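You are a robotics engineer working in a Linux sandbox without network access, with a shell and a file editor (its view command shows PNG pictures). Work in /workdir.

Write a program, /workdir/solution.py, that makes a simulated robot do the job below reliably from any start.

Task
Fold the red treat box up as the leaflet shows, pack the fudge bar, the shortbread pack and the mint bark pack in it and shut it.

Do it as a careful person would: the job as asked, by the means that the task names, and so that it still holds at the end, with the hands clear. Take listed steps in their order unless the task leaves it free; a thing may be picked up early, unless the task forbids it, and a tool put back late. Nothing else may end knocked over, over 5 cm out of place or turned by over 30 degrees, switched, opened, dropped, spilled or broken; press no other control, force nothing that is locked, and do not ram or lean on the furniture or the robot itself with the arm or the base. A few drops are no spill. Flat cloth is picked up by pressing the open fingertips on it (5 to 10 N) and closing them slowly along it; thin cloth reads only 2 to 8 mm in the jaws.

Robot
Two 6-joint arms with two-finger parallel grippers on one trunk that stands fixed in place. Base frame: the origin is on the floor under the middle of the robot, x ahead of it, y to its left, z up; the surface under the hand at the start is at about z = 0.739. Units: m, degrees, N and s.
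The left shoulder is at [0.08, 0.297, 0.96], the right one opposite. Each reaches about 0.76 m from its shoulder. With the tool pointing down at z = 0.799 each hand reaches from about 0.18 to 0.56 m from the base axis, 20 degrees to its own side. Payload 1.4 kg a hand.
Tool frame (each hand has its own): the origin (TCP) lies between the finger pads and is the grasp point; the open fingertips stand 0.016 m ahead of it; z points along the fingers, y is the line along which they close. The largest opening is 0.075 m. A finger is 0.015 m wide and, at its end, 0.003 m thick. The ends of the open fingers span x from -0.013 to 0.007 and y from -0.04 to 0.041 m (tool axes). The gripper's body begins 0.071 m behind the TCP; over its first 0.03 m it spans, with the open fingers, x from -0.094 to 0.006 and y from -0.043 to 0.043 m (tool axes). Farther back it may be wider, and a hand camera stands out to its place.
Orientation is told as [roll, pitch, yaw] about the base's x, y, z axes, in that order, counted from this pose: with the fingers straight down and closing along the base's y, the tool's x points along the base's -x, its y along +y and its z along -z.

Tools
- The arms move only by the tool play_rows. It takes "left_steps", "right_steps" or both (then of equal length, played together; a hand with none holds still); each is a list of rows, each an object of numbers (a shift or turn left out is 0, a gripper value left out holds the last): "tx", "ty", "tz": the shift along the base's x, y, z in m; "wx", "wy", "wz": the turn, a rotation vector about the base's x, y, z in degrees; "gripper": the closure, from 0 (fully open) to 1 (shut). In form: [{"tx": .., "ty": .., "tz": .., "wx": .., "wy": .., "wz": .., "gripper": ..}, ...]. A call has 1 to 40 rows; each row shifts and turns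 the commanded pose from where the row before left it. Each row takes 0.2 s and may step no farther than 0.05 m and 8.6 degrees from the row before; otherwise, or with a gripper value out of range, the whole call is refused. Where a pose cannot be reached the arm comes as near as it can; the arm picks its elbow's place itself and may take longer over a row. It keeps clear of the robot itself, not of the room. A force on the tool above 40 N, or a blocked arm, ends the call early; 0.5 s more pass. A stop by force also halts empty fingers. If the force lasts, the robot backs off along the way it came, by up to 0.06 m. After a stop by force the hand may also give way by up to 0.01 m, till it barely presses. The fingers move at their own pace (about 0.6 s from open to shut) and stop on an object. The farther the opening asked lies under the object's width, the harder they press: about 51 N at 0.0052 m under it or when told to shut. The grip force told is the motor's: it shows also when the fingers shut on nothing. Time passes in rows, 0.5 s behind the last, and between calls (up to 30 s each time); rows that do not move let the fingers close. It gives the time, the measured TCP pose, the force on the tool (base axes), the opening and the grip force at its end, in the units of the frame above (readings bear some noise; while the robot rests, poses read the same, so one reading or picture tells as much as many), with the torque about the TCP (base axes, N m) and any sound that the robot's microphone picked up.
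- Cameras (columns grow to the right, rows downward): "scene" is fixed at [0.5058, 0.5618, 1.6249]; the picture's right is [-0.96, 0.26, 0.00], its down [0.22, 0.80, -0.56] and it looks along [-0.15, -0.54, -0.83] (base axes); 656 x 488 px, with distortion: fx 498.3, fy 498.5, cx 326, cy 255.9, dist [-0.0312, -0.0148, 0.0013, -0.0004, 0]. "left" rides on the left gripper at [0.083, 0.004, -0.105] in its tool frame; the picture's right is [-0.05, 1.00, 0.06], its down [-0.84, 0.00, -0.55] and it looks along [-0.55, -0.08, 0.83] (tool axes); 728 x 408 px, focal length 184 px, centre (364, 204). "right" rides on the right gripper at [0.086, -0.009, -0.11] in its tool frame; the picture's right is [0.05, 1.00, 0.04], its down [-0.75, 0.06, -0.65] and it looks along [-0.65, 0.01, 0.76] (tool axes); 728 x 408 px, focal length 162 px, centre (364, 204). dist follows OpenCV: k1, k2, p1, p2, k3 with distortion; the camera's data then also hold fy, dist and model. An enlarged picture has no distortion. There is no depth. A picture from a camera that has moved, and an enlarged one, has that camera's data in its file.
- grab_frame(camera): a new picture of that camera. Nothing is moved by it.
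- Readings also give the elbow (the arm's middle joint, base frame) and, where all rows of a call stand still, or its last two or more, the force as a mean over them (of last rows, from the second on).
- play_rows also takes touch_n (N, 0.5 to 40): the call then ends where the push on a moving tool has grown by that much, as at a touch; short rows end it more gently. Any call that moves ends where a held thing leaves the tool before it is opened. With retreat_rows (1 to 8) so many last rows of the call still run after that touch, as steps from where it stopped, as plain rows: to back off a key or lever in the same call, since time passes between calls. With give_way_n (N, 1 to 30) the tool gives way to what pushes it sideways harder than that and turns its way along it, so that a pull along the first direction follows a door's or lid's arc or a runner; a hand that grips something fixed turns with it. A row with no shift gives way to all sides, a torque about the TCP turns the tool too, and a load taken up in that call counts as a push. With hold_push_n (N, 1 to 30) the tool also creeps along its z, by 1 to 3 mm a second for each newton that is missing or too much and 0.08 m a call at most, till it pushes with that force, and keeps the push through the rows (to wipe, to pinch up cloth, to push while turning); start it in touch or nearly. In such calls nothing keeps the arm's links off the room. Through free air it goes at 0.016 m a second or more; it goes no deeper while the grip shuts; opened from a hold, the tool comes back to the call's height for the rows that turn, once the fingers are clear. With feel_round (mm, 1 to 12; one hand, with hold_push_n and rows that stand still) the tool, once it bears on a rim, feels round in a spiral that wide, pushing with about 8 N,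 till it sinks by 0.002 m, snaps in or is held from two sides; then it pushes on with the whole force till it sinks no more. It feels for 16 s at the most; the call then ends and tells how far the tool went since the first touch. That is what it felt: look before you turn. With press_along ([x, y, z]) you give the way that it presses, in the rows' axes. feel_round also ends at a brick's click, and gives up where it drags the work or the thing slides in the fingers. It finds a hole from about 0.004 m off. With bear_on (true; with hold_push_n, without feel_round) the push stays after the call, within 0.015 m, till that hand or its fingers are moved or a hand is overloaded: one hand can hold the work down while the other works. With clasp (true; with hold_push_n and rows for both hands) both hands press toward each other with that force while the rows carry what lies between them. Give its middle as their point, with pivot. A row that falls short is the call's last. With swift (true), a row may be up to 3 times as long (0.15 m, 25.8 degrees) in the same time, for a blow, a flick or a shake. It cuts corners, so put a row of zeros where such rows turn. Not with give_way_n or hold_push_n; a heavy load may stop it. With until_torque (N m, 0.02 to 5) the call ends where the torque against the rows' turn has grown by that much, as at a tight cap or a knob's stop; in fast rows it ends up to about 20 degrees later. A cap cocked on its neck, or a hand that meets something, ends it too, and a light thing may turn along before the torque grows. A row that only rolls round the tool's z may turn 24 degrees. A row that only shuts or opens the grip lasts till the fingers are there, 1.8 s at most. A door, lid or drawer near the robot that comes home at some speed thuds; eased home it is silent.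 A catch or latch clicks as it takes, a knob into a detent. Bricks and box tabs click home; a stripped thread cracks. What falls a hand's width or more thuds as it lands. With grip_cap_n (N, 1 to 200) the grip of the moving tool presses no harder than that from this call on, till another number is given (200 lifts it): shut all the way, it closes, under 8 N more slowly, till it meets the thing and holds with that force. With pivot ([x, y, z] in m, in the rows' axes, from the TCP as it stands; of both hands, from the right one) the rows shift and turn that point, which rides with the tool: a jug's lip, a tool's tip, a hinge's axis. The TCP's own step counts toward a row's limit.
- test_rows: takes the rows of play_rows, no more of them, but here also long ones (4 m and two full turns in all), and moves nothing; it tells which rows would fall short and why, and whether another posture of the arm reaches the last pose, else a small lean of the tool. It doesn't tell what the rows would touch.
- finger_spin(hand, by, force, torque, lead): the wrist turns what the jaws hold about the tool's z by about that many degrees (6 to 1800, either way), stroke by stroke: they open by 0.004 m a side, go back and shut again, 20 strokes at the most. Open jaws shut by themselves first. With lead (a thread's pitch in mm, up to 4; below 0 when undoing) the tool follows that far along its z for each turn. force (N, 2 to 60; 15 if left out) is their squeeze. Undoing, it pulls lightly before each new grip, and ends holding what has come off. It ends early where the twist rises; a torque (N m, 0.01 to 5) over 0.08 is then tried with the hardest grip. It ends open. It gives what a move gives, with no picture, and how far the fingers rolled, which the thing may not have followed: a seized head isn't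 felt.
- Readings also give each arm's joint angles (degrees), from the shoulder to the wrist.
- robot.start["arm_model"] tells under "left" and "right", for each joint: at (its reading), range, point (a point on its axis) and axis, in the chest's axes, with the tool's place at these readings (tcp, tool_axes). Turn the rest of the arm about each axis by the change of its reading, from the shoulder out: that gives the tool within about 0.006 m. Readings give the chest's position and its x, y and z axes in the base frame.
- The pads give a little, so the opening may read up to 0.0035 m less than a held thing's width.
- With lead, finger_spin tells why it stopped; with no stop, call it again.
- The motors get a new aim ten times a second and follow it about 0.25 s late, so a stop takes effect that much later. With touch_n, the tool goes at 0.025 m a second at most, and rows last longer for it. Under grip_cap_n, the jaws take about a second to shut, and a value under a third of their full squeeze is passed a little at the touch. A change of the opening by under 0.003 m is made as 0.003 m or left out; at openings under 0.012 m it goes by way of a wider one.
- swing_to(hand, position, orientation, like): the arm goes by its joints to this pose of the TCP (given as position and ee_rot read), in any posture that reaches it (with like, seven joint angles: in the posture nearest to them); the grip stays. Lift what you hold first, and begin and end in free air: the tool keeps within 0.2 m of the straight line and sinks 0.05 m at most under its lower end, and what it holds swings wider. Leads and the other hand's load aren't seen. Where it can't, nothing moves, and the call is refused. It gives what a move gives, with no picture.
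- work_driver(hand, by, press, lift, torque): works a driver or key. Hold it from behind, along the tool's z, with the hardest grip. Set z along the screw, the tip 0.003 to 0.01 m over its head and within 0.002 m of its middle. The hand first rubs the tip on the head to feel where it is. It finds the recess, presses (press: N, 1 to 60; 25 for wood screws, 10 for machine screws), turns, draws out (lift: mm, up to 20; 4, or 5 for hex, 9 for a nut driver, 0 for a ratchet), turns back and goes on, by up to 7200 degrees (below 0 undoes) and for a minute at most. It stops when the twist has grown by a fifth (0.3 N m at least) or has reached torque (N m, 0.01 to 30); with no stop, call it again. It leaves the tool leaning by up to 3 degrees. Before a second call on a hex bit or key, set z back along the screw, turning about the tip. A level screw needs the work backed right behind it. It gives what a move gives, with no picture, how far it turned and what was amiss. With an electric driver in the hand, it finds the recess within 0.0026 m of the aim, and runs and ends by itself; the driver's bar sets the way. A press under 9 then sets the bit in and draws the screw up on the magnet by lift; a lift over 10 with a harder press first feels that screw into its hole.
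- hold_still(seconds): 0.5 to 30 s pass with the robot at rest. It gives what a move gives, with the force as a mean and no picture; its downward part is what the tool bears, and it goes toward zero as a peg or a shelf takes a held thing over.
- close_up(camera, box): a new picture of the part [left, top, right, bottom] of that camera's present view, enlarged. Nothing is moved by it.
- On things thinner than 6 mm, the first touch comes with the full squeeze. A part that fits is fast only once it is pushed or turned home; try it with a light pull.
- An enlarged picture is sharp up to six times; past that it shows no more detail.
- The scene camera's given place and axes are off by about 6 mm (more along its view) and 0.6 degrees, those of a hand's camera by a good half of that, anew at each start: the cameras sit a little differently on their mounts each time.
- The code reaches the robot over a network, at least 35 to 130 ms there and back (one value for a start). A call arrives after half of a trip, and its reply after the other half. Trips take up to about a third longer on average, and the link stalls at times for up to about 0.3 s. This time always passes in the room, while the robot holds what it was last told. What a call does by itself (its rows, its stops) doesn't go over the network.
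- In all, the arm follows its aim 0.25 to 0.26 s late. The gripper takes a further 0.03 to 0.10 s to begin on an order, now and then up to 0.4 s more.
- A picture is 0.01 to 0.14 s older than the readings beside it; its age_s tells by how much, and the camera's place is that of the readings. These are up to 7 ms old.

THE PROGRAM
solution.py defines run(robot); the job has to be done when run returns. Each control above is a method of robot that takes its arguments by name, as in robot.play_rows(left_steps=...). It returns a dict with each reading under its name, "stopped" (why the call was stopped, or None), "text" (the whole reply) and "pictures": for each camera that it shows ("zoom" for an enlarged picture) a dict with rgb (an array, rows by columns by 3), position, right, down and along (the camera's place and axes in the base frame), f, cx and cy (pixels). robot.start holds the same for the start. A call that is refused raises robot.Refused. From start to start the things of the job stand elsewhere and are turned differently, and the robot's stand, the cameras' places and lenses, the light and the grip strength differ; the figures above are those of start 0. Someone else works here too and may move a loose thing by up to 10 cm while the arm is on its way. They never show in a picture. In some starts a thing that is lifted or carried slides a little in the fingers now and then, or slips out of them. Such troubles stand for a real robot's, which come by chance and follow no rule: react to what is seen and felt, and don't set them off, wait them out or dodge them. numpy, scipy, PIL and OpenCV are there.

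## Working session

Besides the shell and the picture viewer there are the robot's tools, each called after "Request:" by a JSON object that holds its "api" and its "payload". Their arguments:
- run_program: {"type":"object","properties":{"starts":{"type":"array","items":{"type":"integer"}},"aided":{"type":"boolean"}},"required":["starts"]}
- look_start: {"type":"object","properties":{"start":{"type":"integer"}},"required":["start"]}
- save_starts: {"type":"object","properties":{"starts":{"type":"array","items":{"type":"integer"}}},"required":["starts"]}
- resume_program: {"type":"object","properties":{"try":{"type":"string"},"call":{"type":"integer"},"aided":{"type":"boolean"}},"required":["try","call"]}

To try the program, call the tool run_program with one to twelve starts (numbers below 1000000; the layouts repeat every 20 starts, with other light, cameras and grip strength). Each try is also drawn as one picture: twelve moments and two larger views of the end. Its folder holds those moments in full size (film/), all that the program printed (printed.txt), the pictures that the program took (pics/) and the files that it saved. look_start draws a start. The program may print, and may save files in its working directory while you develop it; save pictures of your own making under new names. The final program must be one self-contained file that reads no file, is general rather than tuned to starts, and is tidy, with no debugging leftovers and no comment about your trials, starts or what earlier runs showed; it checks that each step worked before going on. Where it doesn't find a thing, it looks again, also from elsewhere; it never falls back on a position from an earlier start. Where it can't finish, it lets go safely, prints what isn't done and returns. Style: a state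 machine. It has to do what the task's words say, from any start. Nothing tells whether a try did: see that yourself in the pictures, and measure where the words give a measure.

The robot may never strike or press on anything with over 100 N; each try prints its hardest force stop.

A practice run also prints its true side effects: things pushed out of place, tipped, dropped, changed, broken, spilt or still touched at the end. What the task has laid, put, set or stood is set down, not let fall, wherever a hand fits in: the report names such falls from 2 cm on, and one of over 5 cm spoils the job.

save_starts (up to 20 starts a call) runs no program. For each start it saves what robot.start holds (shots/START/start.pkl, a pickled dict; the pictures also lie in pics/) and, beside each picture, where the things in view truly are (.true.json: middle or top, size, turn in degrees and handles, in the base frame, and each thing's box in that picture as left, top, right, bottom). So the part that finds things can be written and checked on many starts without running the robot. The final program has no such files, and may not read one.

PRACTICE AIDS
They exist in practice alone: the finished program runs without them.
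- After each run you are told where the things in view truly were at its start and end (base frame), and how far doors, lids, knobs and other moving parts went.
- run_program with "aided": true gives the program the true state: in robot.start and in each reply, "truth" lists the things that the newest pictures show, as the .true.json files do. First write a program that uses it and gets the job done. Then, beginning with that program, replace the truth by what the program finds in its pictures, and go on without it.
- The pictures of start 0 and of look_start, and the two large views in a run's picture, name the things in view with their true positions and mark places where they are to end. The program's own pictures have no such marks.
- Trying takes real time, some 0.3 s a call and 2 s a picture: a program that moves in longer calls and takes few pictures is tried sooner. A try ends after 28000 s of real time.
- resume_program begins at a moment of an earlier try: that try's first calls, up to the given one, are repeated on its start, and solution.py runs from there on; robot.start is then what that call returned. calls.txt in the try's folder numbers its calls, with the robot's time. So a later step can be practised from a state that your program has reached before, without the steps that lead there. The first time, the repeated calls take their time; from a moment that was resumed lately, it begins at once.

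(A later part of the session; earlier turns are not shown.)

```bash
cd /workdir && sed -n 280,352p src/i_steps.py; cat src/j_job.py
```

```text
class Front(Step):
    tries = 4

    def __init__(self, bench):
        locked = 'front', 'top', 'inner', 'front ear+', 'front ear-', 'side+', 'side-'
        super().__init__(bench, 'raise the front wall and roll the inner wall over', dict.fromkeys(locked, 90))
        self.clicked = False

    def done(self):
        locked = self.angle('front') > 82 and self.angle('top') + self.angle('inner') > 165
        if locked:
            self.bench.tracker.firm = self.outcome
        return locked

    def plan(self, scene):
        angles = scene.angles
        rolls = [Roll(sign, max(angles['front'], 0), angles['top'] + angles['inner']).role
                 for sign in (1, -1) if scene.supports([(-69 * sign, -88, 0)])]
        holds = [role for held, free in (('side+', 'side-'), ('side-', 'side+')) if angles[free] > min(84, angles[held] - 1)
                 for role in side_holds(scene, held, (75, 45), 4, 0.5 * (angles[held] > angles[free]))]
        return self.bench.planner.duet(scene, rolls, holds)

    def act(self, work, holder):
        bench, roll = self.bench, work.role.stroke
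        hold_side(bench, holder)
        bench.approach(work)
        self.tried += 1
        bench.do(work, roll.down[1], settle=2)
        bench.do(work, *roll.rise)
        bench.do(holder, holder.role.keys[3])
        clicks = bench.rig.clicks
        for key in roll.over:
            bench.do(work, key)
        for _ in range(3):
            with suppress(Trouble):
                bench.do(work, roll.palm(2, squeeze=10), rest=3)
                bench.do(work, roll.palm(25, squeeze=10), roll.palm(25, 12), rest=3)
            if bench.rig.clicks >= clicks + 2:
                break
        self.clicked = bench.rig.clicks > clicks
        bench.do(work, roll.palm(0, 12), roll.palm(0, 24), roll.palm(0, 24, height=115)._replace(speed=0.06))
        bench.tracker.expect(self.outcome)
        bench.let_go(holder.hand)

    def doubts(self):
        if self.clicked:
            return [{'front': (40, 96)}]
        return [{'front': (0, 96), 'top': (0, 96), 'inner': (0, 96)}]


class Lift(Step):
    """Breaks the back wall's crease: one hand holds the floor down, the other lifts the lid by a wing."""

    def __init__(self, bench):
        super().__init__(bench, 'crease the back wall', {'back': 16})

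    def done(self):
        return self.angle('back') + self.angle('lid') > 9

    def plan(self, scene):
        def key(name, back, opening=0, up=0, push=0.0):
            angles = {'back': back, 'lid': 0, name: 90}
            poses = panel_poses(angles)
            at = apply(poses[name], np.array([side_of(name) * 111.2, 270, 0]) * MM) / MM
            return Key(at + UP * up, opening, poses['lid'][:3, 2] * push, angles=angles, contact=(0, 0, -7))
        roles, start = [], max(scene.angles['back'] + scene.angles['lid'], 0)
        for name in ('wing+', 'wing-'):
            wide = min(75, 22 + 82 * abs(cos(scene.angles[name])))
            keys = [key(name, start, wide, 50), key(name, start, wide), key(name, start),
                    *(key(name, back, push=1.5) for back in np.linspace(13, 62, 5)),
                    key(name, 40), key(name, 18), key(name, 18, wide), key(name, 18, wide, 50)]
            roles.append(Role(keys, across([1, 0, 0], [0])[:1], 0.0, (name, 'flap', 'lid'), 80))
        return self.bench.planner.duet(scene, roles, FLOOR_HOLDS)


def raised_sides(scene):
    return [name for name in ('side+', 'side-') if scene.angles[name] > 55]


def footprint(scene):
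    """Points of the card that are low enough to meet a pack."""
    frames = panel_frames(scene.box, scene.angles)
    middles = [apply(T, np.r_[np.mean(panel[3], axis=0), 0] * MM) for T, panel in zip(frames, PANELS.values())]
    points = np.r_[rim_points(frames)[::3], middles]
    return points[points[:, 2] < scene.box[2, 3] + 0.03]


def pack_gap(places, tree):
    """How far a pack, or each of a stack of them, lies from the points in a tree."""
    return tree.query(apply(places, PACK_SPINE)[..., :2])[0].min(axis=-1) - PACK_HALF[1]


def rehearse(steps, scene):
    """How many of the steps can be done in a row, how well, and the points where card and hands come low."""
    count, merit, low = 0, 0.0, []
    with suppress(Trouble):
        for step in steps:
            for part in step.plan(scene):
                merit += part.merit
                low += [apply(key.stop(scene.box, part.attitude).pose, hand_spheres(key.opening * MM)[0]) for key in part.role.keys]
            count, scene = count + 1, scene.after(step.outcome)
    low = np.reshape(low, (-1, 3))
    return count, merit, low[low[:, 2] < scene.box[2, 3] + 0.04]


def working_places(scene):
    """Places for the box between the two arms, the likeliest first, each with the ground that is swept to get there."""
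    facing = 0 if abs(heading(scene.box)) < 90 else 180
    offsets = np.array(list(itertools.product(np.arange(-2, 5) * 0.013, np.arange(-7, 8) * 0.025, np.arange(-3, 4) * 6)))
    goals = pose(spin(2, np.radians(facing + offsets[:, 2])), offsets * [1, 1, 0] + [0.395, -0.035 * cos(facing), scene.box[2, 3]])
    pressed = np.array([(0, -100, 0), (0, 285, 0), (66, 0, 0), (-66, 0, 0)]) * MM
    overhangs = np.maximum(0.02 - scene.room.inset(apply(goals, pressed)), 0).max(axis=1)
    least = min(0.015, scene.room.clearance((footprint(scene), 0)) - 0.005)
    for goal in goals[np.argsort(np.linalg.norm(np.c_[offsets, overhangs] / [0.025, 0.06, 10, 0.015], axis=1))]:
        swept = np.concatenate([apply(blend(scene.box, goal, s) @ inverse(scene.box), footprint(scene)) for s in np.linspace(0, 1, 12)])
        if scene._replace(box=goal).supports([(40, 0, 0), (-40, 0, 0), (0, 110, 0)]) and scene.room.clearance((swept, 0)) > least:
            yield goal, swept


def rearrangement(bench, steps):
    """Steps that take the box to where most of the given ones can be done, and packs out of their way."""
    scene, options = bench.scene._replace(packs={}), []
    others = working_places(scene) if raised_sides(scene) else ()
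    for goal, swept in itertools.chain([(scene.box, footprint(scene))], others):
        drags = [] if goal is scene.box else [Drag(bench, goal)]
        dragged, effort, _ = rehearse(drags, scene)
        if dragged == len(drags):
            count, merit, low = rehearse(steps, scene._replace(box=goal))
            needed = np.r_[swept, low]
            asides = [SetAside(bench, name, needed) for name, T in bench.packs.items()
                      if pack_gap(T, KDTree(needed[:, :2])) < 0.015 and name not in bench.scene.packed()]
            options.append((count, merit + effort - 3 * len(drags) - 2 * len(asides), asides + drags))
            if sum(option[0] == len(steps) for option in options) >= 4 or sum(option[0] + 1 for option in options) > 300:
                break
    rearrangement.debug = [(o[0], round(o[1]), len(o[2])) for o in options]  # DEV
    return max(options, key=lambda option: option[:2])[2]


def leaflet(bench):
    """The steps in the leaflet's order; of the two sides, the one that is easier to reach comes first."""
    signs = (('+', 1), ('-', -1))
    sides = [Fold(bench, 'fold a side wall up', 'side' + mark, (86.5 * sign, 0, 90 - 90 * sign), 49, (0, 28, -28, 55, -55), 94, 88, 35)
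             for mark, sign in signs]
    sides.sort(key=lambda step: rehearse([step], bench.scene._replace(packs={}))[:2], reverse=True)
    return [*sides,
            *(Ear(bench, 'fold a front ear in', 'front ear' + mark) for mark, _ in signs),
            Fold(bench, 'ease the inner wall off the table', 'inner', (0, -144, -90), 50, (0, 20, -20), 90, 8, 26),
            Front(bench),
            *(Ear(bench, 'fold a back ear in', 'back ear' + mark) for mark, _ in signs),
            *(Fold(bench, 'fold a lid wing up', 'wing' + mark, (82.2 * sign, 240, 90 - 90 * sign), 40.6, (0, 22, -22), 100, 90)
              for mark, sign in signs),
            Fold(bench, 'fold the lid flap up', 'flap', (0, 313.8, 90), 40.2, (0, 22, -22), 56, 46),
            Lift(bench), Stand(bench), *(Pack(bench, name) for name in PACK_HUES), Shut(bench)]


class Job:
    """The state machine. Each state is a method that returns the next state, or None at the end."""

    def __init__(self, robot):
        self.bench = Bench(robot)
        self.agenda = None
        self.parts = []
        self.placed = False

    def survey(self):
        self.bench.survey()
        self.agenda = leaflet(self.bench)
        return self.choose

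    def choose(self):
        while self.agenda and self.agenda[0].done():
            self.agenda.pop(0)
            if raised_sides(self.bench.scene) and not self.placed:
                self.placed = True
                return self.rearrange
        if not self.agenda or self.agenda[0].tried >= self.agenda[0].tries or self.agenda[0].troubles >= 8:
            return self.leave
        return self.plan

    def plan(self):
        step = self.agenda[0]
        step.prepare()
        try:
            self.parts = step.plan(self.bench.scene)
        except Trouble as trouble:
            if step.remedies >= 3:
                print(f'Cannot {step.title}: {trouble}.')
                return self.leave
            return self.rearrange
        return self.rearrange if sum(part.merit for part in self.parts) < -18 and not step.remedies else self.act

    def rearrange(self):
        step = self.agenda[0]
        step.remedies += 1
        self.agenda[:0] = step.remedy(self.agenda)
        return self.choose

    def act(self):
        for hand in HANDS:
            if [part.hand for part in self.parts] != [hand]:
                self.bench.park(hand)
        try:
            self.agenda[0].act(*self.parts)
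        except Outdated:
            self.agenda[0].troubles += 1
            return self.choose
        return self.check

    def check(self):
        doubts = self.agenda[0].doubts()
        for helper in self.parts[1:]:
            self.bench.park(helper.hand)
        if doubts is not None:
            self.bench.inspect(self.parts[0].hand, doubts)
        return self.choose

    def recover(self):
        if self.agenda is None:
            return self.leave
        self.agenda[0].troubles += 1
        for part in self.parts:
            self.bench.withdraw(part.hand)
        return self.check if self.parts and self.agenda[0].troubles < 8 else self.choose

    def leave(self):
        for hand in HANDS:
            with suppress(Trouble):
                self.bench.withdraw(hand)
                self.bench.park(hand)
        if self.agenda != []:
            print('Not done:', '; '.join(step.title for step in self.agenda) if self.agenda else 'the whole job')

    def run(self, state):
        while state:
            try:
                state = state()
            except (Trouble, self.bench.robot.Refused) as trouble:
                print(f'Setback: {trouble}.')
                state = None if state == self.leave else self.recover


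def run(robot):
    job = Job(robot)
    job.run(job.survey)
```

```bash
cd /workdir && cat src/h_bench.py dev/tail.py dev/mk.py
```

```text
def polar(arm, radius, azimuth, height):
    """Points round an arm's shoulder axis; the azimuth grows toward the arm's own side."""
    angle = np.radians(azimuth) * arm.chain.side
    x, y = arm.chain.root[0] + radius * np.cos(angle), arm.chain.root[1] + radius * np.sin(angle)
    return np.stack(np.broadcast_arrays(x, y, height), axis=-1)


class Bench:
    """The robot at its table: what is known of the things, and the moves and looks that all steps share."""

    def __init__(self, robot):
        self.robot = robot
        self.rig = Rig(robot)
        self.arms = self.rig.arms
        self.planner = Planner(self.arms)
        self.tracker = Tracker(self.arms, 0.74)
        self.overview = View(robot.start['pictures']['scene'])
        self.room = Room(self.level, 0.17)
        self.packs = {}
        self.parked = set()
        self.carried = {}

    @property
    def level(self):
        return self.tracker.box[2, 3] - HALF_CARD * MM

    @property
    def scene(self):
        return Scene(self.tracker.box, self.tracker.angles, self.packs, self.room)

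    def shoot(self, camera, points=None):
        """A new picture; of the scene camera, an enlarged one of the given points."""
        if camera in self.arms:
            reply = self.robot.grab_frame(camera=camera)
        else:
            low, high = np.zeros(2), self.overview.size
            if points is not None:
                pixels = self.overview.project(points)
                half = min((np.ptp(pixels, axis=0) / high).max() / 2 + 0.04, 0.5) * high
                middle = np.clip((pixels.min(axis=0) + pixels.max(axis=0)) / 2, half, high - half)
                low, high = middle - half, middle + half
            reply = self.robot.close_up(camera=camera, box=[round(float(edge)) for edge in (*low, *high)])
        return Sight(camera, reply['pictures'][camera if camera in self.arms else 'zoom'], self.tracker)

    def look(self, hands, doubts=(), whole=False, **options):
        """Fits the box to new pictures from the scene camera and from the given hands."""
        sights = [self.shoot('scene', None if whole else rim_points(self.tracker.frames()))]
        sights += [self.shoot(hand) for hand in hands]
        return self.tracker.observe(sights, doubts, **options), sights

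    def inspect(self, hand, doubts=()):
        """Looks at the box, from other places if need be, till its place and the first doubt are settled."""
        wanted = doubts[0] if doubts else ()
        for attempt in range(4):
            if attempt:
                rim = rim_points(self.tracker.frames())
                self.travel(hand, self.viewpoint(hand, np.r_[rim[::40], rim[moved_by(wanted)][::4]]))
            fit, _ = self.look([hand], doubts, whole=attempt > 1, lost=attempt > 2)
            if fit and all(fit.shows(crease) for crease in wanted):
                return
        raise Trouble('the box cannot be made out')

    def survey(self):
        """Finds the blank, the packs and what else is on the table, and gauges both arms on the blank."""
        sights = [Sight(camera, picture, self.tracker) for camera, picture in self.robot.start['pictures'].items()]
        known = self.tracker.observe(sights, lost=True)
        kept = sights if known else []
        hands = sorted(HANDS, key=lambda hand: -self.arms[hand].reading[1, 3] * self.arms[hand].chain.side)
        for azimuth, radius, roll in ((62, 0.32, -50), (25, 0.36, 40), (-8, 0.36, 70), (-20, 0.36, -60)):
            for hand in hands:
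                self.travel(hand, self.lookout(hand, azimuth, radius, roll), 0.0)
            fit, sights = self.look(HANDS, whole=True, lost=not known, drift=0.0005)
            if fit:
                known, kept = fit, kept + sights
        if not known:
            raise Trouble('the blank is nowhere to be seen')
        kept = [sight for sight in kept if sight.adapted]
        for name in PACK_HUES:
            self.note_pack(name, kept, apply(self.tracker.box, [0, 0.075, 0]), 0.66, 0.004)
        self.room = map_room(kept, self.scene)
        self.kept = kept  # DEV
        for hand in HANDS:
            self.park(OTHER[hand])
            for _ in range(6):
                self.travel(hand, self.viewpoint(hand, rim_points(self.tracker.frames())[::20], gauging=True))
                self.look([hand], drift=0.0005)

    def note_pack(self, name, sights, near, reach, cell=0.002):
        place, match = find_pack(name, sights, np.r_[near[:2], self.level], reach, cell)
        self.match = match  # DEV
        if match > 0.5:
            self.packs[name] = place
        return match > 0.5

    def spot_pack(self, name, hand, near, reach=0.14):
        """Looks for a pack near a place, from where the hand is."""
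        ground = plane_grid(np.r_[near[:2], self.level], 10, 0.018).reshape(-1, 3)
        sights = [self.shoot('scene', ground), self.shoot(hand)]
        for sight in sights:
            pixels = sight.project(ground)
            plain = sight.evidence(pixels) < -0.5
            if plain.sum() > 20:
                sight.table = commonest(sample(sight.rgb, pixels)[plain].astype(float))
        return self.note_pack(name, sights, near, reach)

    def seek_pack(self, name):
        """Looks for a pack all over the table."""
        self.packs.pop(name, None)
        for azimuth, roll in ((45, -40), (5, 40), (62, 30), (-20, -60)):
            for hand in HANDS:
                self.travel(hand, self.lookout(hand, azimuth, 0.35, roll))
            _, sights = self.look(HANDS, whole=True)
            if self.note_pack(name, sights, apply(self.tracker.box, [0, 0.075, 0]), 0.75, 0.004):
                self.room = self.room.without(self.packs[name])
                return
        raise Trouble(f'the {name} is nowhere to be seen')

    def viewpoint(self, hand, points, gauging=False):
        """Joint angles from which a hand's camera sees the points; for gauging, where the arm is least known."""
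        arm, random, count = self.arms[hand], self.planner.random, 5000
        places = polar(arm, *random.uniform([0.22, -85, self.level + 0.07], [0.58, 50, self.level + 0.22], (count, 3)).T)
        remote = KDTree(rim_points(self.tracker.frames())[:, :2]).query(places[:, :2])[0]
        tips = pose(random.choice(ANY_WAY, count), places)[remote < places[:, 2] - self.level]
        q, room = arm.joints_for(tips)
        q, cameras = q[room > 0.12], tips[room > 0.12] @ pose(None, [0, 0, -TIP]) @ arm.mount
        x, y, z = np.moveaxis(apply(inverse(cameras), points), -1, 0)
        ways = points - cameras[:, None, :3, 3]
        seen = (np.abs(x) < 1.6 * z) & (y > -z) & (y < 0.3 * z) & ~behind_trunk(cameras[:, None, :3, 3], ways)
        worth = (seen * np.minimum(0.25 / np.linalg.norm(ways, axis=-1), 1) ** (1 if gauging else 2)).mean(axis=1)
        q = q[np.argsort(-worth)[:len(q) // 3 if gauging else 60]]
        q = q[self.planner.clearances(self.scene, hand, q, arm.jaws).min(axis=-1) > 0.03]
        if not len(q):
            raise Trouble(f'the {hand} hand has nowhere to look from')
        return q[self.tracker.tip_spread(hand, q).argmax() if gauging else random.integers(min(len(q), 10))]

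    def lookout(self, hand, azimuth, radius=0.32, roll=0):
        """Joint angles that hold a hand above all that stands on the table."""
        arm = self.arms[hand]
        attitude = turn(UP, azimuth * arm.chain.side) @ turn([0, 1, 0], -15) @ turn(UP, roll * arm.chain.side) @ TOOL_DOWN
        q = arm.joints_for(pose(attitude, polar(arm, radius, azimuth, self.level + 0.28)))[0]
        return np.clip(q, arm.chain.low + 0.06, arm.chain.high - 0.06)

    def travel(self, hand, q, opening=None):
        opening = self.arms[hand].jaws if opening is None else opening
        self.parked.discard(hand)
        self.rig.swing(hand, self.planner.route(self.scene, hand, q, opening), opening)

    def park(self, hand):
        """Takes a hand up and aside, to where it hides least of the box from the scene camera."""
        if hand not in self.parked:
            arm, origin = self.arms[hand], self.overview.pose[:3, 3]
            rays = unit(rim_points(self.tracker.frames())[::8] - origin)
            places = np.array([self.lookout(hand, azimuth, radius) for azimuth in (48, 32, 64, 80) for radius in (0.3, 0.22)])
            hidden = [blocked(origin, rays, *body_spheres(arm, q, arm.jaws)).sum() // 5 for q in places]
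            tight = np.maximum(0.04 - self.planner.clearances(self.scene, hand, places, arm.jaws).min(axis=-1), 0)
            self.travel(hand, places[np.argmin(hidden + tight / MM)])
            self.parked.add(hand)

    def reach(self, part):
        stop = part.role.keys[0].stop(self.tracker.box, part.attitude)
        q, room = self.arms[part.hand].joints_for(stop.pose)
        if room < 0:
            raise Trouble(f'the {part.hand} hand cannot reach its place')
        self.travel(part.hand, q, stop.opening)

    def approach(self, part):
        """Takes a hand to its first key, and makes sure from there that the box still lies as planned."""
        self.reach(part)
        before = self.tracker.box
        fit, _ = self.look([part.hand])
        if not fit:
            self.inspect(part.hand)
        moved = gap(before, self.tracker.box)
        if np.linalg.norm(moved[:3]) + 0.2 * abs(moved[5]) > 0.02:
            raise Trouble('the box has been moved')
        if not fit:
            self.reach(part)

    def do(self, part, *keys, settle=0, **options):
        self.rig.move({part.hand: [key.stop(self.tracker.box, part.attitude) for key in keys]}, **options)
        self.rig.settle(part.hand, tries=settle)

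    def do_together(self, *pairs, **options):
        self.rig.move({part.hand: [key.stop(self.tracker.box, part.attitude)] for part, key in pairs}, **options)

    def let_go(self, hand):
        """Ends a hand's push, opens its jaws and draws it back along its fingers."""
        arm = self.arms[hand]
        T, opening = arm.tip_pose(arm.aim), min(max(arm.opening + 0.008, 0.03), FULL_OPENING)
        with suppress(Trouble):
            self.rig.move({hand: [Stop(T, arm.jaws), Stop(T, opening)]}, grip_cap_n=200)
        with suppress(Trouble):
            self.rig.move({hand: [Stop(T @ pose(None, [0, 0, -0.06]), opening)]})

    def withdraw(self, hand):
        """Frees a hand from whatever it was at; a pack that it still holds goes back to where it lay."""
        arm, origin = self.arms[hand], self.carried.pop(hand, None)
        if origin is not None and arm.opening > 0.015:
            over = [pose(None, UP * (self.level + 0.1 - T[2, 3])) @ T for T in (arm.tip_pose(), origin)]
            with suppress(Trouble):
                self.rig.move({hand: [Stop(over[0], 0.0)]})
                self.travel(hand, arm.joints_for(over[1])[0], 0.0)
                self.rig.move({hand: [Stop(pose(None, UP * 0.004) @ origin, 0.0, speed=0.04)]})
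        if hand not in self.parked:
            self.let_go(hand)


import pickle, io, time, base64, zlib, traceback
OUT=open('out.txt','w')
def P(*a): print(' '.join(' '.join(str(x).split()) for x in a),file=OUT,flush=True)
def I(v): return '('+' '.join('%d'%round(k) for k in v)+')'
TN={'front wall':'front','wall top':'top','inner wall':'inner','back wall':'back','lid':'lid','lid flap':'flap'}
for a_,s_ in (('right','+'),('left','-')):
    TN.update({a_+' side':'side'+s_,a_+' front ear':'front ear'+s_,a_+' back ear':'back ear'+s_,a_+' lid wing':'wing'+s_})
def short(n): return ''.join(w[0] for w in n.split())+n[-1]*(n[-1] in '+-') if ' ' in n else n
def boxs(T): return I(np.r_[T[:2,3]*1000,heading(T)])
def tag(s): return type(s).__name__+':'+short(getattr(s,'name','_'))
class Spy:
    def __init__(s,robot): s.r=robot; s.start=robot.start; s.Refused=robot.Refused; s.n=0; s.angles={}; s.seen=[]; s.box=None; s.packs={}; s.tilt=0; s.time=0; s.shown={}; s.take(robot.start)
    def __getattr__(s,name):
        def call(**k):
            s.n+=1; r=getattr(s.r,name)(**k); s.take(r); return r
        return call
    def take(s,r):
        T={t['name']:t for t in r.get('truth') or []}; s.seen=[]; s.time=r.get('time',s.time)
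        for n,t in T.items():
            if n[14:] in TN: s.angles[TN[n[14:]]]=t['now']; s.seen.append(TN[n[14:]])
            if n in PACK_HUES: s.packs[n]=pose(turn(UP,t['yaw']),t['centre'])
        if 'red treat box' in T: t=T['red treat box']; s.box=pose(turn(UP,t['yaw']),t['centre']); s.tilt=t['tilt']
    def news(s):
        o=[]
        if s.box is not None and (s.shown.get('box') is None or np.abs(gap(s.box,s.shown['box'])*[1,1,1,.1,.1,.1]).max()>0.0019): s.shown['box']=s.box; o.append('B'+boxs(s.box))
        if s.tilt: o.append(f'tilt{s.tilt}')
        for k,v in s.angles.items():
            if abs(v-s.shown.get(k,0))>2.4: o.append(f"{short(k)}={v:.0f}"); s.shown[k]=v
        return o
class Pk(pickle.Pickler):
    def persistent_id(s,o):
        if isinstance(o,Spy): return 'SPY'
        if isinstance(o,type) and globals().get(o.__name__) is o and o.__module__==Rig.__module__: return o.__name__
class Un(pickle.Unpickler):
    def persistent_load(s,n): return globals()[n]
Room.__getstate__=lambda s:(s.level,np.float16(s.heights),s.edges,s.bare)
Room.__setstate__=lambda s,v:s.__init__(v[0],np.float64(v[1]),*v[2:])
def dump(o,name):
    with open(name,'wb') as f: Pk(f).dump(o)
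def slim(S):
    out=[]
    for s in S:
        c=Sight.__new__(Sight); c.__dict__={k:v for k,v in s.__dict__.items() if k!='cover'}; c.rgb=cv2.imencode('.jpg',s.rgb,[1,97,cv2.IMWRITE_JPEG_SAMPLING_FACTOR,cv2.IMWRITE_JPEG_SAMPLING_FACTOR_444])[1]; c.free=s.free.astype(bool); out.append(c)
    return out
def wrap(cls,name):
    def deco(f):
        old=getattr(cls,name); setattr(cls,name,lambda *a,**k:f(old,*a,**k))
    return deco
@wrap(Tracker,'observe')
def _(old,T,sights,doubts=(),**k):
    dump((T,slim(sights),doubts,k,SPY.box,SPY.angles),'look%03d.pkl'%SPY.n); t=time.process_time()
    fit=old(T,sights,doubts,**k); A=T.angles; D=[n for d in doubts for n in d]
    off=[f"{short(n)}~{A[n]:.0f}/{SPY.angles.get(n,0):.0f}"+'?'*(n not in SPY.seen)+'*'*bool(fit and not fit.shows(n)) for n in A if n in D or n in SPY.seen and abs(A[n]-SPY.angles[n])>4]
    P('  look',SPY.n,''.join(s.camera[0] for s in sights),*['%.2f'%f.share for f in T.fits],boxs(T.box),*off,'%.0fs'%(time.process_time()-t)); del T.fits; return fit
@wrap(Bench,'note_pack')
def _(old,b,name,sights,*a):
    if len(sights)<4: dump((name,slim(sights),a,b.level,b.tracker.box,SPY.box,SPY.packs),'pack%03d.pkl'%SPY.n)
    r=old(b,name,sights,*a); o=[]
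    if r and name in SPY.packs: E=inverse(b.tracker.box@inverse(SPY.box)@SPY.packs[name])@b.packs[name]; o=['err',boxs(E),'true',boxs(SPY.packs[name])]
    P('  pack',SPY.n,short(name),'%.2f'%b.match,boxs(b.packs[name]) if r else '-',*o); return r
def say(b,hands):
    B=b.tracker.box; o=[]
    for h in hands:
        a=b.arms[h]; o+=[h[0].upper()+I(apply(inverse(B),a.tip_pose()[:3,3])*1000),'e'+I(B[:3,:3].T@gap(a.tip_pose(a.aim),a.tip_pose())[:3]*1000),'F'+I(B[:3,:3].T@a.force)]+['o%.0f/%.0f'%(a.opening*1000,b.rig.reply[h+'_gripper_force'])]*int(0.001<a.opening<0.073)
    P('do',SPY.n,*o,*SPY.news())
@wrap(Bench,'do')
def _(old,b,part,*a,**k):
    try: old(b,part,*a,**k)
    finally: say(b,[part.hand])
@wrap(Bench,'do_together')
def _(old,b,*a,**k):
    try: old(b,*a,**k)
    finally: say(b,[p.hand for p,_ in a])
def print(*a,file=None,flush=False,_p=print):
    _p(*a,file=file,flush=flush)
    if file is None: P('PRINT',*a)
def run(robot):
    global SPY
    SPY=Spy(robot)
    if 'RES' in globals():
        job=Job.__new__(Job); job.__dict__,left,SPY.n=Un(io.BytesIO(zlib.decompress(base64.b85decode(RES)))).load()
        job.agenda=leaflet(job.bench)[-left:]; state=job.choose
    else: job=Job(SPY); state=job.survey
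    b=job.bench; b.overview.rgb=None; last=None
    if 'main' in globals(): state=main(job) or state
    while state:
        n=state.__name__; b.planner.why=[]; t=time.process_time()
        if n=='act':
            P('ACT',SPY.n,'t%d'%SPY.time,tag(job.agenda[0]),*[f'{p.hand[0].upper()}{I(p.role.keys[-1].at)}z{I(p.attitude[:,2]*100)}x{I(p.attitude[:,0]*100)}{p.merit:.0f}' for p in job.parts])
        if n=='plan' and job.agenda[0] is not last:
            last=job.agenda[0]; b.rig.reply={}; left=sum(not isinstance(s,(Drag,SetAside)) for s in job.agenda)
            dump(({**job.__dict__,'agenda':None,'parts':[]},left,SPY.n),'mark%03d.pkl'%SPY.n); P('MARK',SPY.n,tag(last))
            if globals().get('UNTIL','@') in tag(last): return
        try:
            state=state()
            if n=='survey': dump((slim(b.__dict__.pop('kept')),b.scene,SPY.box,SPY.packs),'survey.pkl')
            if n=='plan' and state!=job.act: P('  why',b.planner.why[-4:])
            if n=='rearrange': P('RE',*[tag(s)+(boxs(s.goal) if isinstance(s,Drag) else '') for s in job.agenda if isinstance(s,(Drag,SetAside))],'%ds'%(time.process_time()-t))
        except (Trouble, robot.Refused) as trouble:
            print(f'Setback in {n}: {trouble}.'); state=None if n=='leave' else job.recover
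        except Exception:
            P('CRASH',traceback.format_exc()[-900:]); return
    P('END',SPY.n,'t%d'%SPY.time,*[f'{short(k)}={v:.0f}' for k,v in SPY.angles.items()])
"""mk.py [run:call] [until=Tag] [extra.py] : build solution.py with the dev tail"""
import sys,glob,zlib,base64
s=''.join(open(f).read() for f in sorted(glob.glob('/workdir/src/*.py')))+open('/workdir/dev/tail.py').read()
for a in sys.argv[1:]:
    if a.startswith('until='): s+=f'UNTIL={a[6:]!r}\n'
    elif a.endswith('.py'): s+=open('/workdir/dev/'+a).read()
    else:
        r,c=a.split(':'); f,=glob.glob(f'/workdir/runs/{r}*/mark{int(c):03d}.pkl'); s+='RES=%r\n'%base64.b85encode(zlib.compress(open(f,'rb').read()))
compile(s,'solution.py','exec'); open('/workdir/solution.py','w').write(s); print(len(s))
```

```bash
cd /workdir && cat src/e_plan.py src/d_rig.py
```

```text
def build_hand():
    """The hand as spheres in the fingertip frame (mm): centre, radius and which jaw moves it."""
    spheres = []
    for height, count in ((1, 2), (10, 2), (20, 3), (32, 4), (45, 4), (58, 4), (74, 5)):
        radius = np.interp(height, [0, 27, 66], [1.2, 3, 11.5])
        heel = np.interp(height, [0, 50, 72], [-5, -50, -92])
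        for x in np.linspace(7 - radius, heel + radius, count):
            spheres += [(x, jaw * radius, -height, radius, jaw) for jaw in (-1, 1)]
    spheres += [(x, y, -102, 17, 0) for x in (-8, -44, -80) for y in (-42, -14, 14, 42)]
    spheres += [(-44, 0, -145, 32, 0), (20, 0, -135, 10, 0), (55, 0, -135, 10, 0), (92, 0, -132, 18, 0)]
    return np.array(spheres)


HAND_SPHERES = build_hand()
PACK_HALF = np.array([0.052, 0.021, 0.0105])
PACK_SPINE = np.linspace([-0.04, 0, 0], [0.04, 0, 0], 5)


class Block(NamedTuple):
    """A cuboid that the arms keep clear of."""
    pose: np.ndarray
    half: np.ndarray


def panel_blocks(box, angles, leave_out=()):
    blocks = []
    for name, T in panel_poses(angles).items():
        if name not in leave_out:
            low, high = np.min(PANELS[name][3], axis=0), np.max(PANELS[name][3], axis=0)
            blocks.append(Block(box @ T @ pose(None, np.r_[low + high, 0] * MM / 2), np.r_[high - low, 3] * MM / 2))
    return blocks


class Scene(NamedTuple):
    """What the arms work on and keep clear of, as it is or as it will be."""
    box: np.ndarray
    angles: dict
    packs: dict
    room: 'Room'

    def after(self, angles):
        return self._replace(angles={**self.angles, **angles})

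    def without(self, *names):
        return self._replace(packs={name: T for name, T in self.packs.items() if name not in names})

    def packed(self):
        return [name for name, T in self.packs.items() if np.abs((inverse(self.box) @ T)[:2, 3]).max() < 0.072]

    def card_clearance(self, spheres, leave_out=()):
        table = Block(self.box @ pose(None, [0, 0, -0.1 - HALF_CARD * MM]), np.array([2, 2, 0.1]))
        return block_clearance(*spheres, panel_blocks(self.box, self.angles, leave_out) + [table])

    def pack_clearance(self, spheres):
        return block_clearance(*spheres, [Block(T, PACK_HALF) for T in self.packs.values()])

    def supports(self, points):
        """Whether the table is under points that are given in the box frame, in mm."""
        return self.room.inset(apply(self.box, np.asarray(points) * MM)).min() > 0.012


def hand_spheres(opening, bare=0.0):
    hand = HAND_SPHERES[-HAND_SPHERES[:, 2] >= bare]
    return hand[:, :3] * MM + np.outer(hand[:, 4], [0, opening / 2, 0]), hand[:, 3] * MM


def arm_spheres(arm, q, opening, bare=0.0, tip=None):
    """Centres and radii of spheres that cover hand, wrist and forearm, but for `bare` mm of the fingers."""
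    local, radii = hand_spheres(opening, bare)
    tip = arm.tip_pose(q) if tip is None else tip
    ends = limb_ends(arm.chain, q)
    limbs = np.concatenate([ends[..., 5:7, 0, :], ends[..., 3:9, 1, :][..., [0, 2, 4], :],
                            np.linspace(ends[..., 8, 0, :], ends[..., 8, 1, :], 5, axis=-2)], axis=-2)
    true_from_read = tip @ pose(None, [0, 0, -TIP]) @ inverse(arm.chain.forward(q))
    return (np.concatenate([apply(tip, local), apply(true_from_read, limbs)], axis=-2),
            np.r_[radii, np.full(limbs.shape[-2], 0.038)])


def block_clearance(centres, radii, blocks):
    least = np.full(centres.shape[:-2], 1.0)
    for block in blocks:
        beyond = np.abs((centres - block.pose[:3, 3]) @ block.pose[:3, :3]) - block.half
        distance = np.sqrt((np.maximum(beyond, 0) ** 2).sum(axis=-1))
        least = np.minimum(least, (distance - radii).min(axis=-1))
    return least


def attitudes(tilts, yaw_step=15):
    """Attitudes of the hand: leaning by the given angles to all sides, and turned about its own axis."""
    result = []
    for tilt in tilts:
        for way in range(0, 360 if tilt else 1, 30):
            lean = turn([cos(way), sin(way), 0], tilt)
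            result += list(lean @ spin(2, np.radians(np.arange(0, 360, yaw_step))) @ TOOL_DOWN)
    return np.array(result)


ANY_WAY = attitudes((0, 12, 24, 36, 44))


def across(closing, leans, pointing=-UP):
    """Attitudes whose jaws close along a line, either way round, leaning about that line by the given angles."""
    return np.array([np.c_[np.cross(y, pointing), y, pointing] @ turn([0, 1, 0], lean)
                     for y in (unit(closing), -unit(closing)) for lean in leans])


def overhang(R, direction):
    """By how many degrees the leading edge of the shut fingers leans toward a level direction."""
    edges = R @ np.array([(x, y, -27) for x in (-24, 0) for y in (-3.7, 3.7)]).T
    return np.degrees(np.arctan2(np.asarray(direction) @ edges, UP @ edges)).max(axis=-1)


class Key(NamedTuple):
    """A moment of a stroke, in the box frame and in mm.

    at: where the fingertip is; that is the middle between the two, unless `other` gives the direction
    from the working finger to the other one. turned: the hand's turn from its chosen attitude.
    angles: the creases that differ at this moment from what they are before the stroke."""
    at: tuple
    opening: float = 0.0
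    force: tuple = (0, 0, 0)
    turned: np.ndarray = np.eye(3)
    other: tuple = (0, 0, 0)
    angles: dict = {}
    speed: float = 0.06
    squeeze: float = 0.0
    contact: tuple = (0, 0, 0)

    def stop(self, box, attitude):
        R = self.turned @ attitude
        contact = (self.contact - np.sign(R[..., 1] @ self.other)[..., None] * [0, self.opening / 2, 0]) * MM
        place = np.asarray(self.at) * MM - (R @ contact[..., None])[..., 0]
        force = np.broadcast_to(box[:3, :3] @ self.force, contact.shape)
        return Stop(box @ pose(R, place), max(self.opening - self.squeeze, 0) * MM,
                    np.concatenate([force, contact], -1), self.speed)


class Role(NamedTuple):
    """One way for a hand to do its part: its keys, the attitudes to choose from and what each costs.

    touches: the panels that the last `depth` mm of the fingers may meet. stroke: what the keys stem from."""
    keys: list
    attitudes: np.ndarray
    cost: np.ndarray = 0.0
    touches: tuple = ()
    depth: float = 50.0
    stroke: object = None


class Part(NamedTuple):
    """A role as given to a hand."""
    hand: str
    attitude: np.ndarray
    role: Role
    merit: float
    limbs: np.ndarray


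def shortfall(margin, enough):
    """Cost of a margin: none where it is enough, and growing steeply as it goes to zero."""
    return np.where(margin > 0, 10 * np.maximum(1 - margin / enough, 0) ** 2, np.inf)


class Planner:
    """Chooses hands and attitudes for strokes, and finds free ways between them."""

    def __init__(self, arms):
        self.arms = arms
        self.random = np.random.default_rng(0)
        self.why = []  # DEV

    def parts(self, scene, hand, role, states=({},), keep=40):
        """The best attitudes for a role; states are further crease angles to keep clear of at its last key."""
        arm = self.arms[hand]
        R, cost = role.attitudes, np.broadcast_to(role.cost, len(role.attitudes))
        margins, limbs = np.ones((len(R), 5)), np.zeros((len(R), 0, 2, len(LIMBS), 2, 3))
        for key in role.keys:
            stop = key.stop(scene.box, R)
            q, room = arm.joints_for(stop.pose)
            both = np.stack([q, q + arm.strain(q, stop.push)], axis=1)
            room = np.minimum(room, np.minimum(both - arm.chain.low, arm.chain.high - both).min(axis=(1, 2)))
            ends = limb_ends(arm.chain, both)
            limbs = np.concatenate([limbs, ends[:, None]], axis=1)
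            whole, lower, upper = (arm_spheres(arm, q, key.opening * MM, bare, stop.pose) for bare in (0, 15, role.depth))
            card = np.ones(len(R))
            for angles in states if key is role.keys[-1] else [{}]:
                then = scene.after({**key.angles, **angles})
                card = np.min([card, then.card_clearance(lower, role.touches),
                               then.card_clearance(upper, set(PANELS) - set(role.touches))], axis=0)
            margins = np.minimum(margins, np.c_[room - 0.035, trunk_clearance(ends).min(axis=1) - 0.004, card - 0.002,
                                                scene.pack_clearance(whole) - 0.002, scene.room.clearance(whole) - 0.003])
            fit = (margins > 0).all(axis=1)
            if not fit.any():
                self.why.append((hand, I(key.at), I((margins > 0).sum(0)), I(margins[np.argmax((margins * [0.15, 1, 1, 1, 1]).min(1))] * [57, 1e3, 1e3, 1e3, 1e3])))  # DEV
                return []
            R, cost, margins, limbs = R[fit], cost[fit], margins[fit], limbs[fit]
        cost = cost + shortfall(margins, np.array([0.15, 0.02, 0.01, 0.01, 0.025])).sum(axis=1)
        order = list(np.argsort(cost))
        return [Part(hand, R[i], role, -cost[i], limbs[i]) for i in order[:keep // 2] + order[keep // 2:4 * keep:7]]

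    def solo(self, scene, roles):
        """The best hand and attitude for one of the roles, which come in the order of preference."""
        best = None
        for role in roles:
            if best and best.merit > -np.min(role.cost) - 0.3:
                break
            for part in self.parts(scene, 'left', role, keep=2) + self.parts(scene, 'right', role, keep=2):
                if best is None or part.merit > best.merit:
                    best = part
        if best is None:
            raise Trouble('no hand can reach it')
        return [best]

    def duet(self, scene, works, helps, together=False):
        """A part for each hand. The helper waits at its last key, unless both pass their keys together."""
        best, pair = -np.inf, None
        states = [{} if together else key.angles for role in works[:1] for key in role.keys]
        states = [s for i, s in enumerate(states) if s not in states[:i]]
        for worker, helper in (HANDS, HANDS[::-1]):
            working = [part for role in works for part in self.parts(scene, worker, role)]
            helping = [part for role in helps if working for part in self.parts(scene, helper, role, states)]
            self.why.append((worker, len(working), len(helping)))  # DEV
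            if not helping:
                continue
            merits = np.array([part.merit for part in helping])
            others = np.array([part.limbs if together else part.limbs[-1:] for part in helping])
            for work in sorted(working, key=lambda part: -part.merit):
                hopeful = np.flatnonzero(work.merit + merits > best)
                if not len(hopeful):
                    break
                apart = np.ones(len(hopeful))
                for n in reversed(range(len(work.limbs))):
                    apart = np.minimum(apart, arms_clearance(others[hopeful, n * together], work.limbs[n]).min(axis=1))
                    hopeful, apart = hopeful[apart > 0.012], apart[apart > 0.012]
                merit = work.merit + merits[hopeful] - shortfall(apart - 0.012, 0.03)
                if len(merit) and merit.max() > best:
                    best, other = merit.max(), helping[hopeful[merit.argmax()]]
                    pair = [work._replace(merit=best - other.merit), other]
        if pair is None:
            raise Trouble('the hands cannot both reach their places')
        return pair

    def clearances(self, scene, hand, q, opening, load=None):
        """How far joint angles keep an arm, and the points of a load in its fingertip frame, from each kind of thing."""
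        arm, other = self.arms[hand], self.arms[OTHER[hand]]
        ends = limb_ends(arm.chain, q)
        centres, radii = spheres = arm_spheres(arm, q, opening)
        if load is not None:
            spheres = np.concatenate([centres, apply(arm.tip_pose(q), load)], axis=-2), np.r_[radii, [0.012] * len(load)]
        margins = [scene.card_clearance(spheres), scene.pack_clearance(spheres), scene.room.clearance(spheres) - 0.01,
                   trunk_clearance(ends) - 0.002]
        for held in (other.aim, other.chain.solve(other.commanded)[0]):
            margins.append(arms_clearance(ends, limb_ends(other.chain, held)) - 0.012)
        return np.stack(margins, axis=-1)

    def route(self, scene, hand, goal, opening, load=None):
        """Joint angles to pass on a free way to the goal."""
        arm = self.arms[hand]
        ends = np.array([arm.aim, goal])
        at_ends = self.clearances(scene, hand, ends, opening, load) - 0.004
        if at_ends[1].min() < -0.014:
            raise Trouble(f'there is no room for the {hand} hand')
        routes = ends[None]
        for spread in (0.15, 0.3, 0.5, 0.7, 0.7, 0.7, 0.7):
            routes = routes[np.argsort(np.abs(np.diff(routes, axis=1)).sum(axis=(1, 2)))]
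            for samples, kept in ((3, 40), (8, 8), (32, 1)):
                ways = np.linspace(routes[:, :-1], routes[:, 1:], samples, axis=2)
                from_ends = np.linalg.norm(ways[..., None, :] - ends, axis=-1)
                wanted = np.minimum((at_ends + 0.03 * from_ends[..., None]).min(axis=-2), 0.02)
                routes = routes[(self.clearances(scene, hand, ways, opening, load) >= wanted).all(axis=(1, 2, 3))][:kept]
            if len(routes):
                return routes[0, 1:]
            shares = np.sort(self.random.uniform(-0.2, 1.2, (150, 2, 1)).clip(0, 1), axis=1)
            noise = self.random.normal(0, spread, (150, 1, 6)) + self.random.normal(0, spread / 2, (150, 2, 6))
            raised = self.random.uniform(0, 2 * spread, (150, 1, 1)) * np.array([0, -0.6, -0.4, 0.6, 0, 0])
            vias = ends[0] + shares * (goal - ends[0]) + noise * self.random.uniform(0, 1, (150, 1, 1)) + raised
            inset = np.array([0.1, 0.1, 0.1, 0.1, 0.35, 0.1])
            vias = np.clip(vias, arm.chain.low + inset + [0, 0, 0.5, 0, 0, 0], arm.chain.high - inset)
            routes = np.concatenate([np.tile(ends[:1], (150, 1, 1)), vias, np.tile(ends[1:], (150, 1, 1))], axis=1)
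        raise Trouble(f'the {hand} hand has no free way')


class Trouble(Exception):
    """A step did not go as planned."""


class Outdated(Exception):
    """A thing no longer lies where it did when the step was planned; nothing has been touched yet."""


class Stop(NamedTuple):
    """A point of a hand's path in the base frame; push is a force and where on the hand it acts."""
    pose: np.ndarray
    opening: float
    push: np.ndarray = np.zeros(6)
    speed: float = 0.08


class Rig:
    """Moves both arms along fingertip paths, making up for their errors and their friction."""
    ROW_S = 0.2
    JAW_RATE = 0.06

    def __init__(self, robot):
        self.robot = robot
        self.arms = {hand: Arm(hand, robot.start) for hand in HANDS}
        self.reply = robot.start
        self.clicks = 0

    def move(self, paths, rest=0, **options):
        """paths: for each hand the stops to pass; the hands reach their n-th stops together."""
        last = {hand: Stop(arm.tip_pose(arm.aim), arm.jaws, arm.push) for hand, arm in self.arms.items()}
        tracks = {hand: [] for hand in paths}
        for stops in zip(*paths.values()):
            seconds = 0.0
            for hand, stop in zip(paths, stops):
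                way = gap(last[hand].pose, stop.pose)
                seconds = max(seconds, np.linalg.norm(way[:3]) / stop.speed, np.linalg.norm(way[3:]) * 0.12 / stop.speed,
                              abs(stop.opening - last[hand].opening) / self.JAW_RATE,
                              np.linalg.norm(stop.push - last[hand].push) / 30)
            count = max(1, math.ceil(seconds / self.ROW_S - 0.05))
            for hand, stop in zip(paths, stops):
                A, last[hand] = last[hand], stop
                for s in np.arange(1, count + 1) / count:
                    q, room = self.arms[hand].joints_for(blend(A.pose, stop.pose, s))
                    if room < -0.06:
                        raise Trouble(f'the {hand} hand cannot reach {np.round(stop.pose[:3, 3], 3).tolist()}')
                    tracks[hand].append((q, A.opening + s * (stop.opening - A.opening), A.push + s * (stop.push - A.push)))
        self.play(tracks, rest, **options)

    def swing(self, hand, route, opening, **options):
        """Through joint space by way of the given joint angles."""
        arm = self.arms[hand]
        track = []
        for a, b in zip([arm.aim] + list(route), route):
            pace = np.abs(b - a) / np.radians([30, 25, 25, 40, 45, 60])
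            track += list(np.linspace(a, b, math.ceil(pace.max() / self.ROW_S) + 2)[1:])
        self.play({hand: [(q, opening, np.zeros(6)) for q in track]}, **options)
        self.anchor(hand)

    def anchor(self, hand):
        """Rows are relative, so an absolute order now and then keeps the commanded pose known."""
        arm = self.arms[hand]
        attitude = Rotation.from_matrix(arm.commanded[:3, :3] @ TOOL_DOWN).as_euler('xyz', degrees=True)
        with suppress(self.robot.Refused):
            arm.read(self.robot.swing_to(hand=hand, position=arm.commanded[:3, 3].tolist(), orientation=attitude.tolist()))

    def play(self, tracks, rest=0, leads=None, **options):
        """tracks: for each hand and row the joint angles, the opening and the push."""
        rows = [{} for _ in next(iter(tracks.values()))]
        for hand, track in tracks.items():
            arm = self.arms[hand]
            for row, (q, opening, push) in zip(rows, track):
                strain, lag = arm.strain(q, push), arm.lag(q)
                urge = 12 * (q - arm.aim) + (strain - arm.strain(q, arm.push)) * [1, 1, 1, 0, 0, 0]
                arm.lead = np.clip(arm.lead + urge, -lag, lag) if leads is None else leads[hand]
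                sent = np.clip(q + arm.lead + strain, arm.chain.low + 0.005, arm.chain.high - 0.005)
                arm.aim, arm.jaws, arm.push = q, opening, push
                row[hand] = arm.chain.forward(sent), opening
        self.send(rows + rows[-1:] * rest, **options)

    def send(self, rows, carrying=False, **options):
        """rows: for each row and hand the pose to command and the opening."""
        while rows:
            steps, reached = {hand: [] for hand in rows[0]}, []
            before = {hand: self.arms[hand].commanded for hand in steps}
            for row in rows:
                ways = {hand: gap(before[hand], row[hand][0]) * np.repeat([1, 180 / math.pi], 3) for hand in row}
                parts = math.ceil(max(max(np.linalg.norm(w[:3]) / 0.049, np.linalg.norm(w[3:]) / 8.5, 1) for w in ways.values()))
                if len(reached) + parts > 40:
                    break
                reached += [len(set(reached))] * parts
                for hand, (before[hand], opening) in row.items():
                    step = dict(zip(('tx', 'ty', 'tz', 'wx', 'wy', 'wz'), (ways[hand] / parts).tolist()))
                    steps[hand] += [dict(step, gripper=float(np.clip(1 - opening / FULL_OPENING, 0, 1)))] * parts
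            self.reply = self.robot.play_rows(**{hand + '_steps': steps[hand] for hand in steps}, **options)
            text = self.reply['text']
            self.clicks += sum(line.count('click') for line in text.splitlines() if 'heard' in line)
            extra = [l for l in text.split('\n') if not l.startswith(('left_', 'right_', 'time', 'chest', 'stops so')) and 'joints allow' not in l]  # DEV
            if extra: P('NOTE', [e[:150] for e in extra])  # DEV
            cut = self.reply['stopped'] or 'out of reach' in text
            for hand, arm in self.arms.items():
                arm.read(self.reply)
                if hand in steps:
                    arm.commanded = arm.reading if cut else before[hand]
            if not cut:
                rows = rows[reached[-1] + 1:]
            elif 'left the tool' in text and not carrying:
                for hand in steps:
                    self.anchor(hand)
                row = re.search(r'stopped in row (\d+)', text)
                rows = rows[reached[min(int(row[1]), len(reached)) - 1 if row else -1]:]
            else:
                for hand in steps:
                    self.arms[hand].aim, self.arms[hand].push = self.arms[hand].q, np.zeros(6)
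                raise Trouble('a hand fell short of its path')

    def settle(self, hand, within=0.0015, tries=4):
        """Nudges the joints against their friction till the fingertips are where they were sent."""
        arm = self.arms[hand]
        for _ in range(tries):
            if np.linalg.norm(gap(arm.tip_pose(), arm.tip_pose(arm.aim))[:3]) < within:
                break
            error = arm.aim - arm.loaded()
            sign = np.sign(error) * (np.abs(error) > np.radians([0.07, 0.07, 0.07, 0.12, 0.15, 0.4]))
            lead = sign * np.maximum(sign * (arm.lead + error), 0.85 * arm.lag(arm.q))
            self.play({hand: [(arm.aim, arm.jaws, arm.push)]}, rest=1, leads={hand: lead})
```

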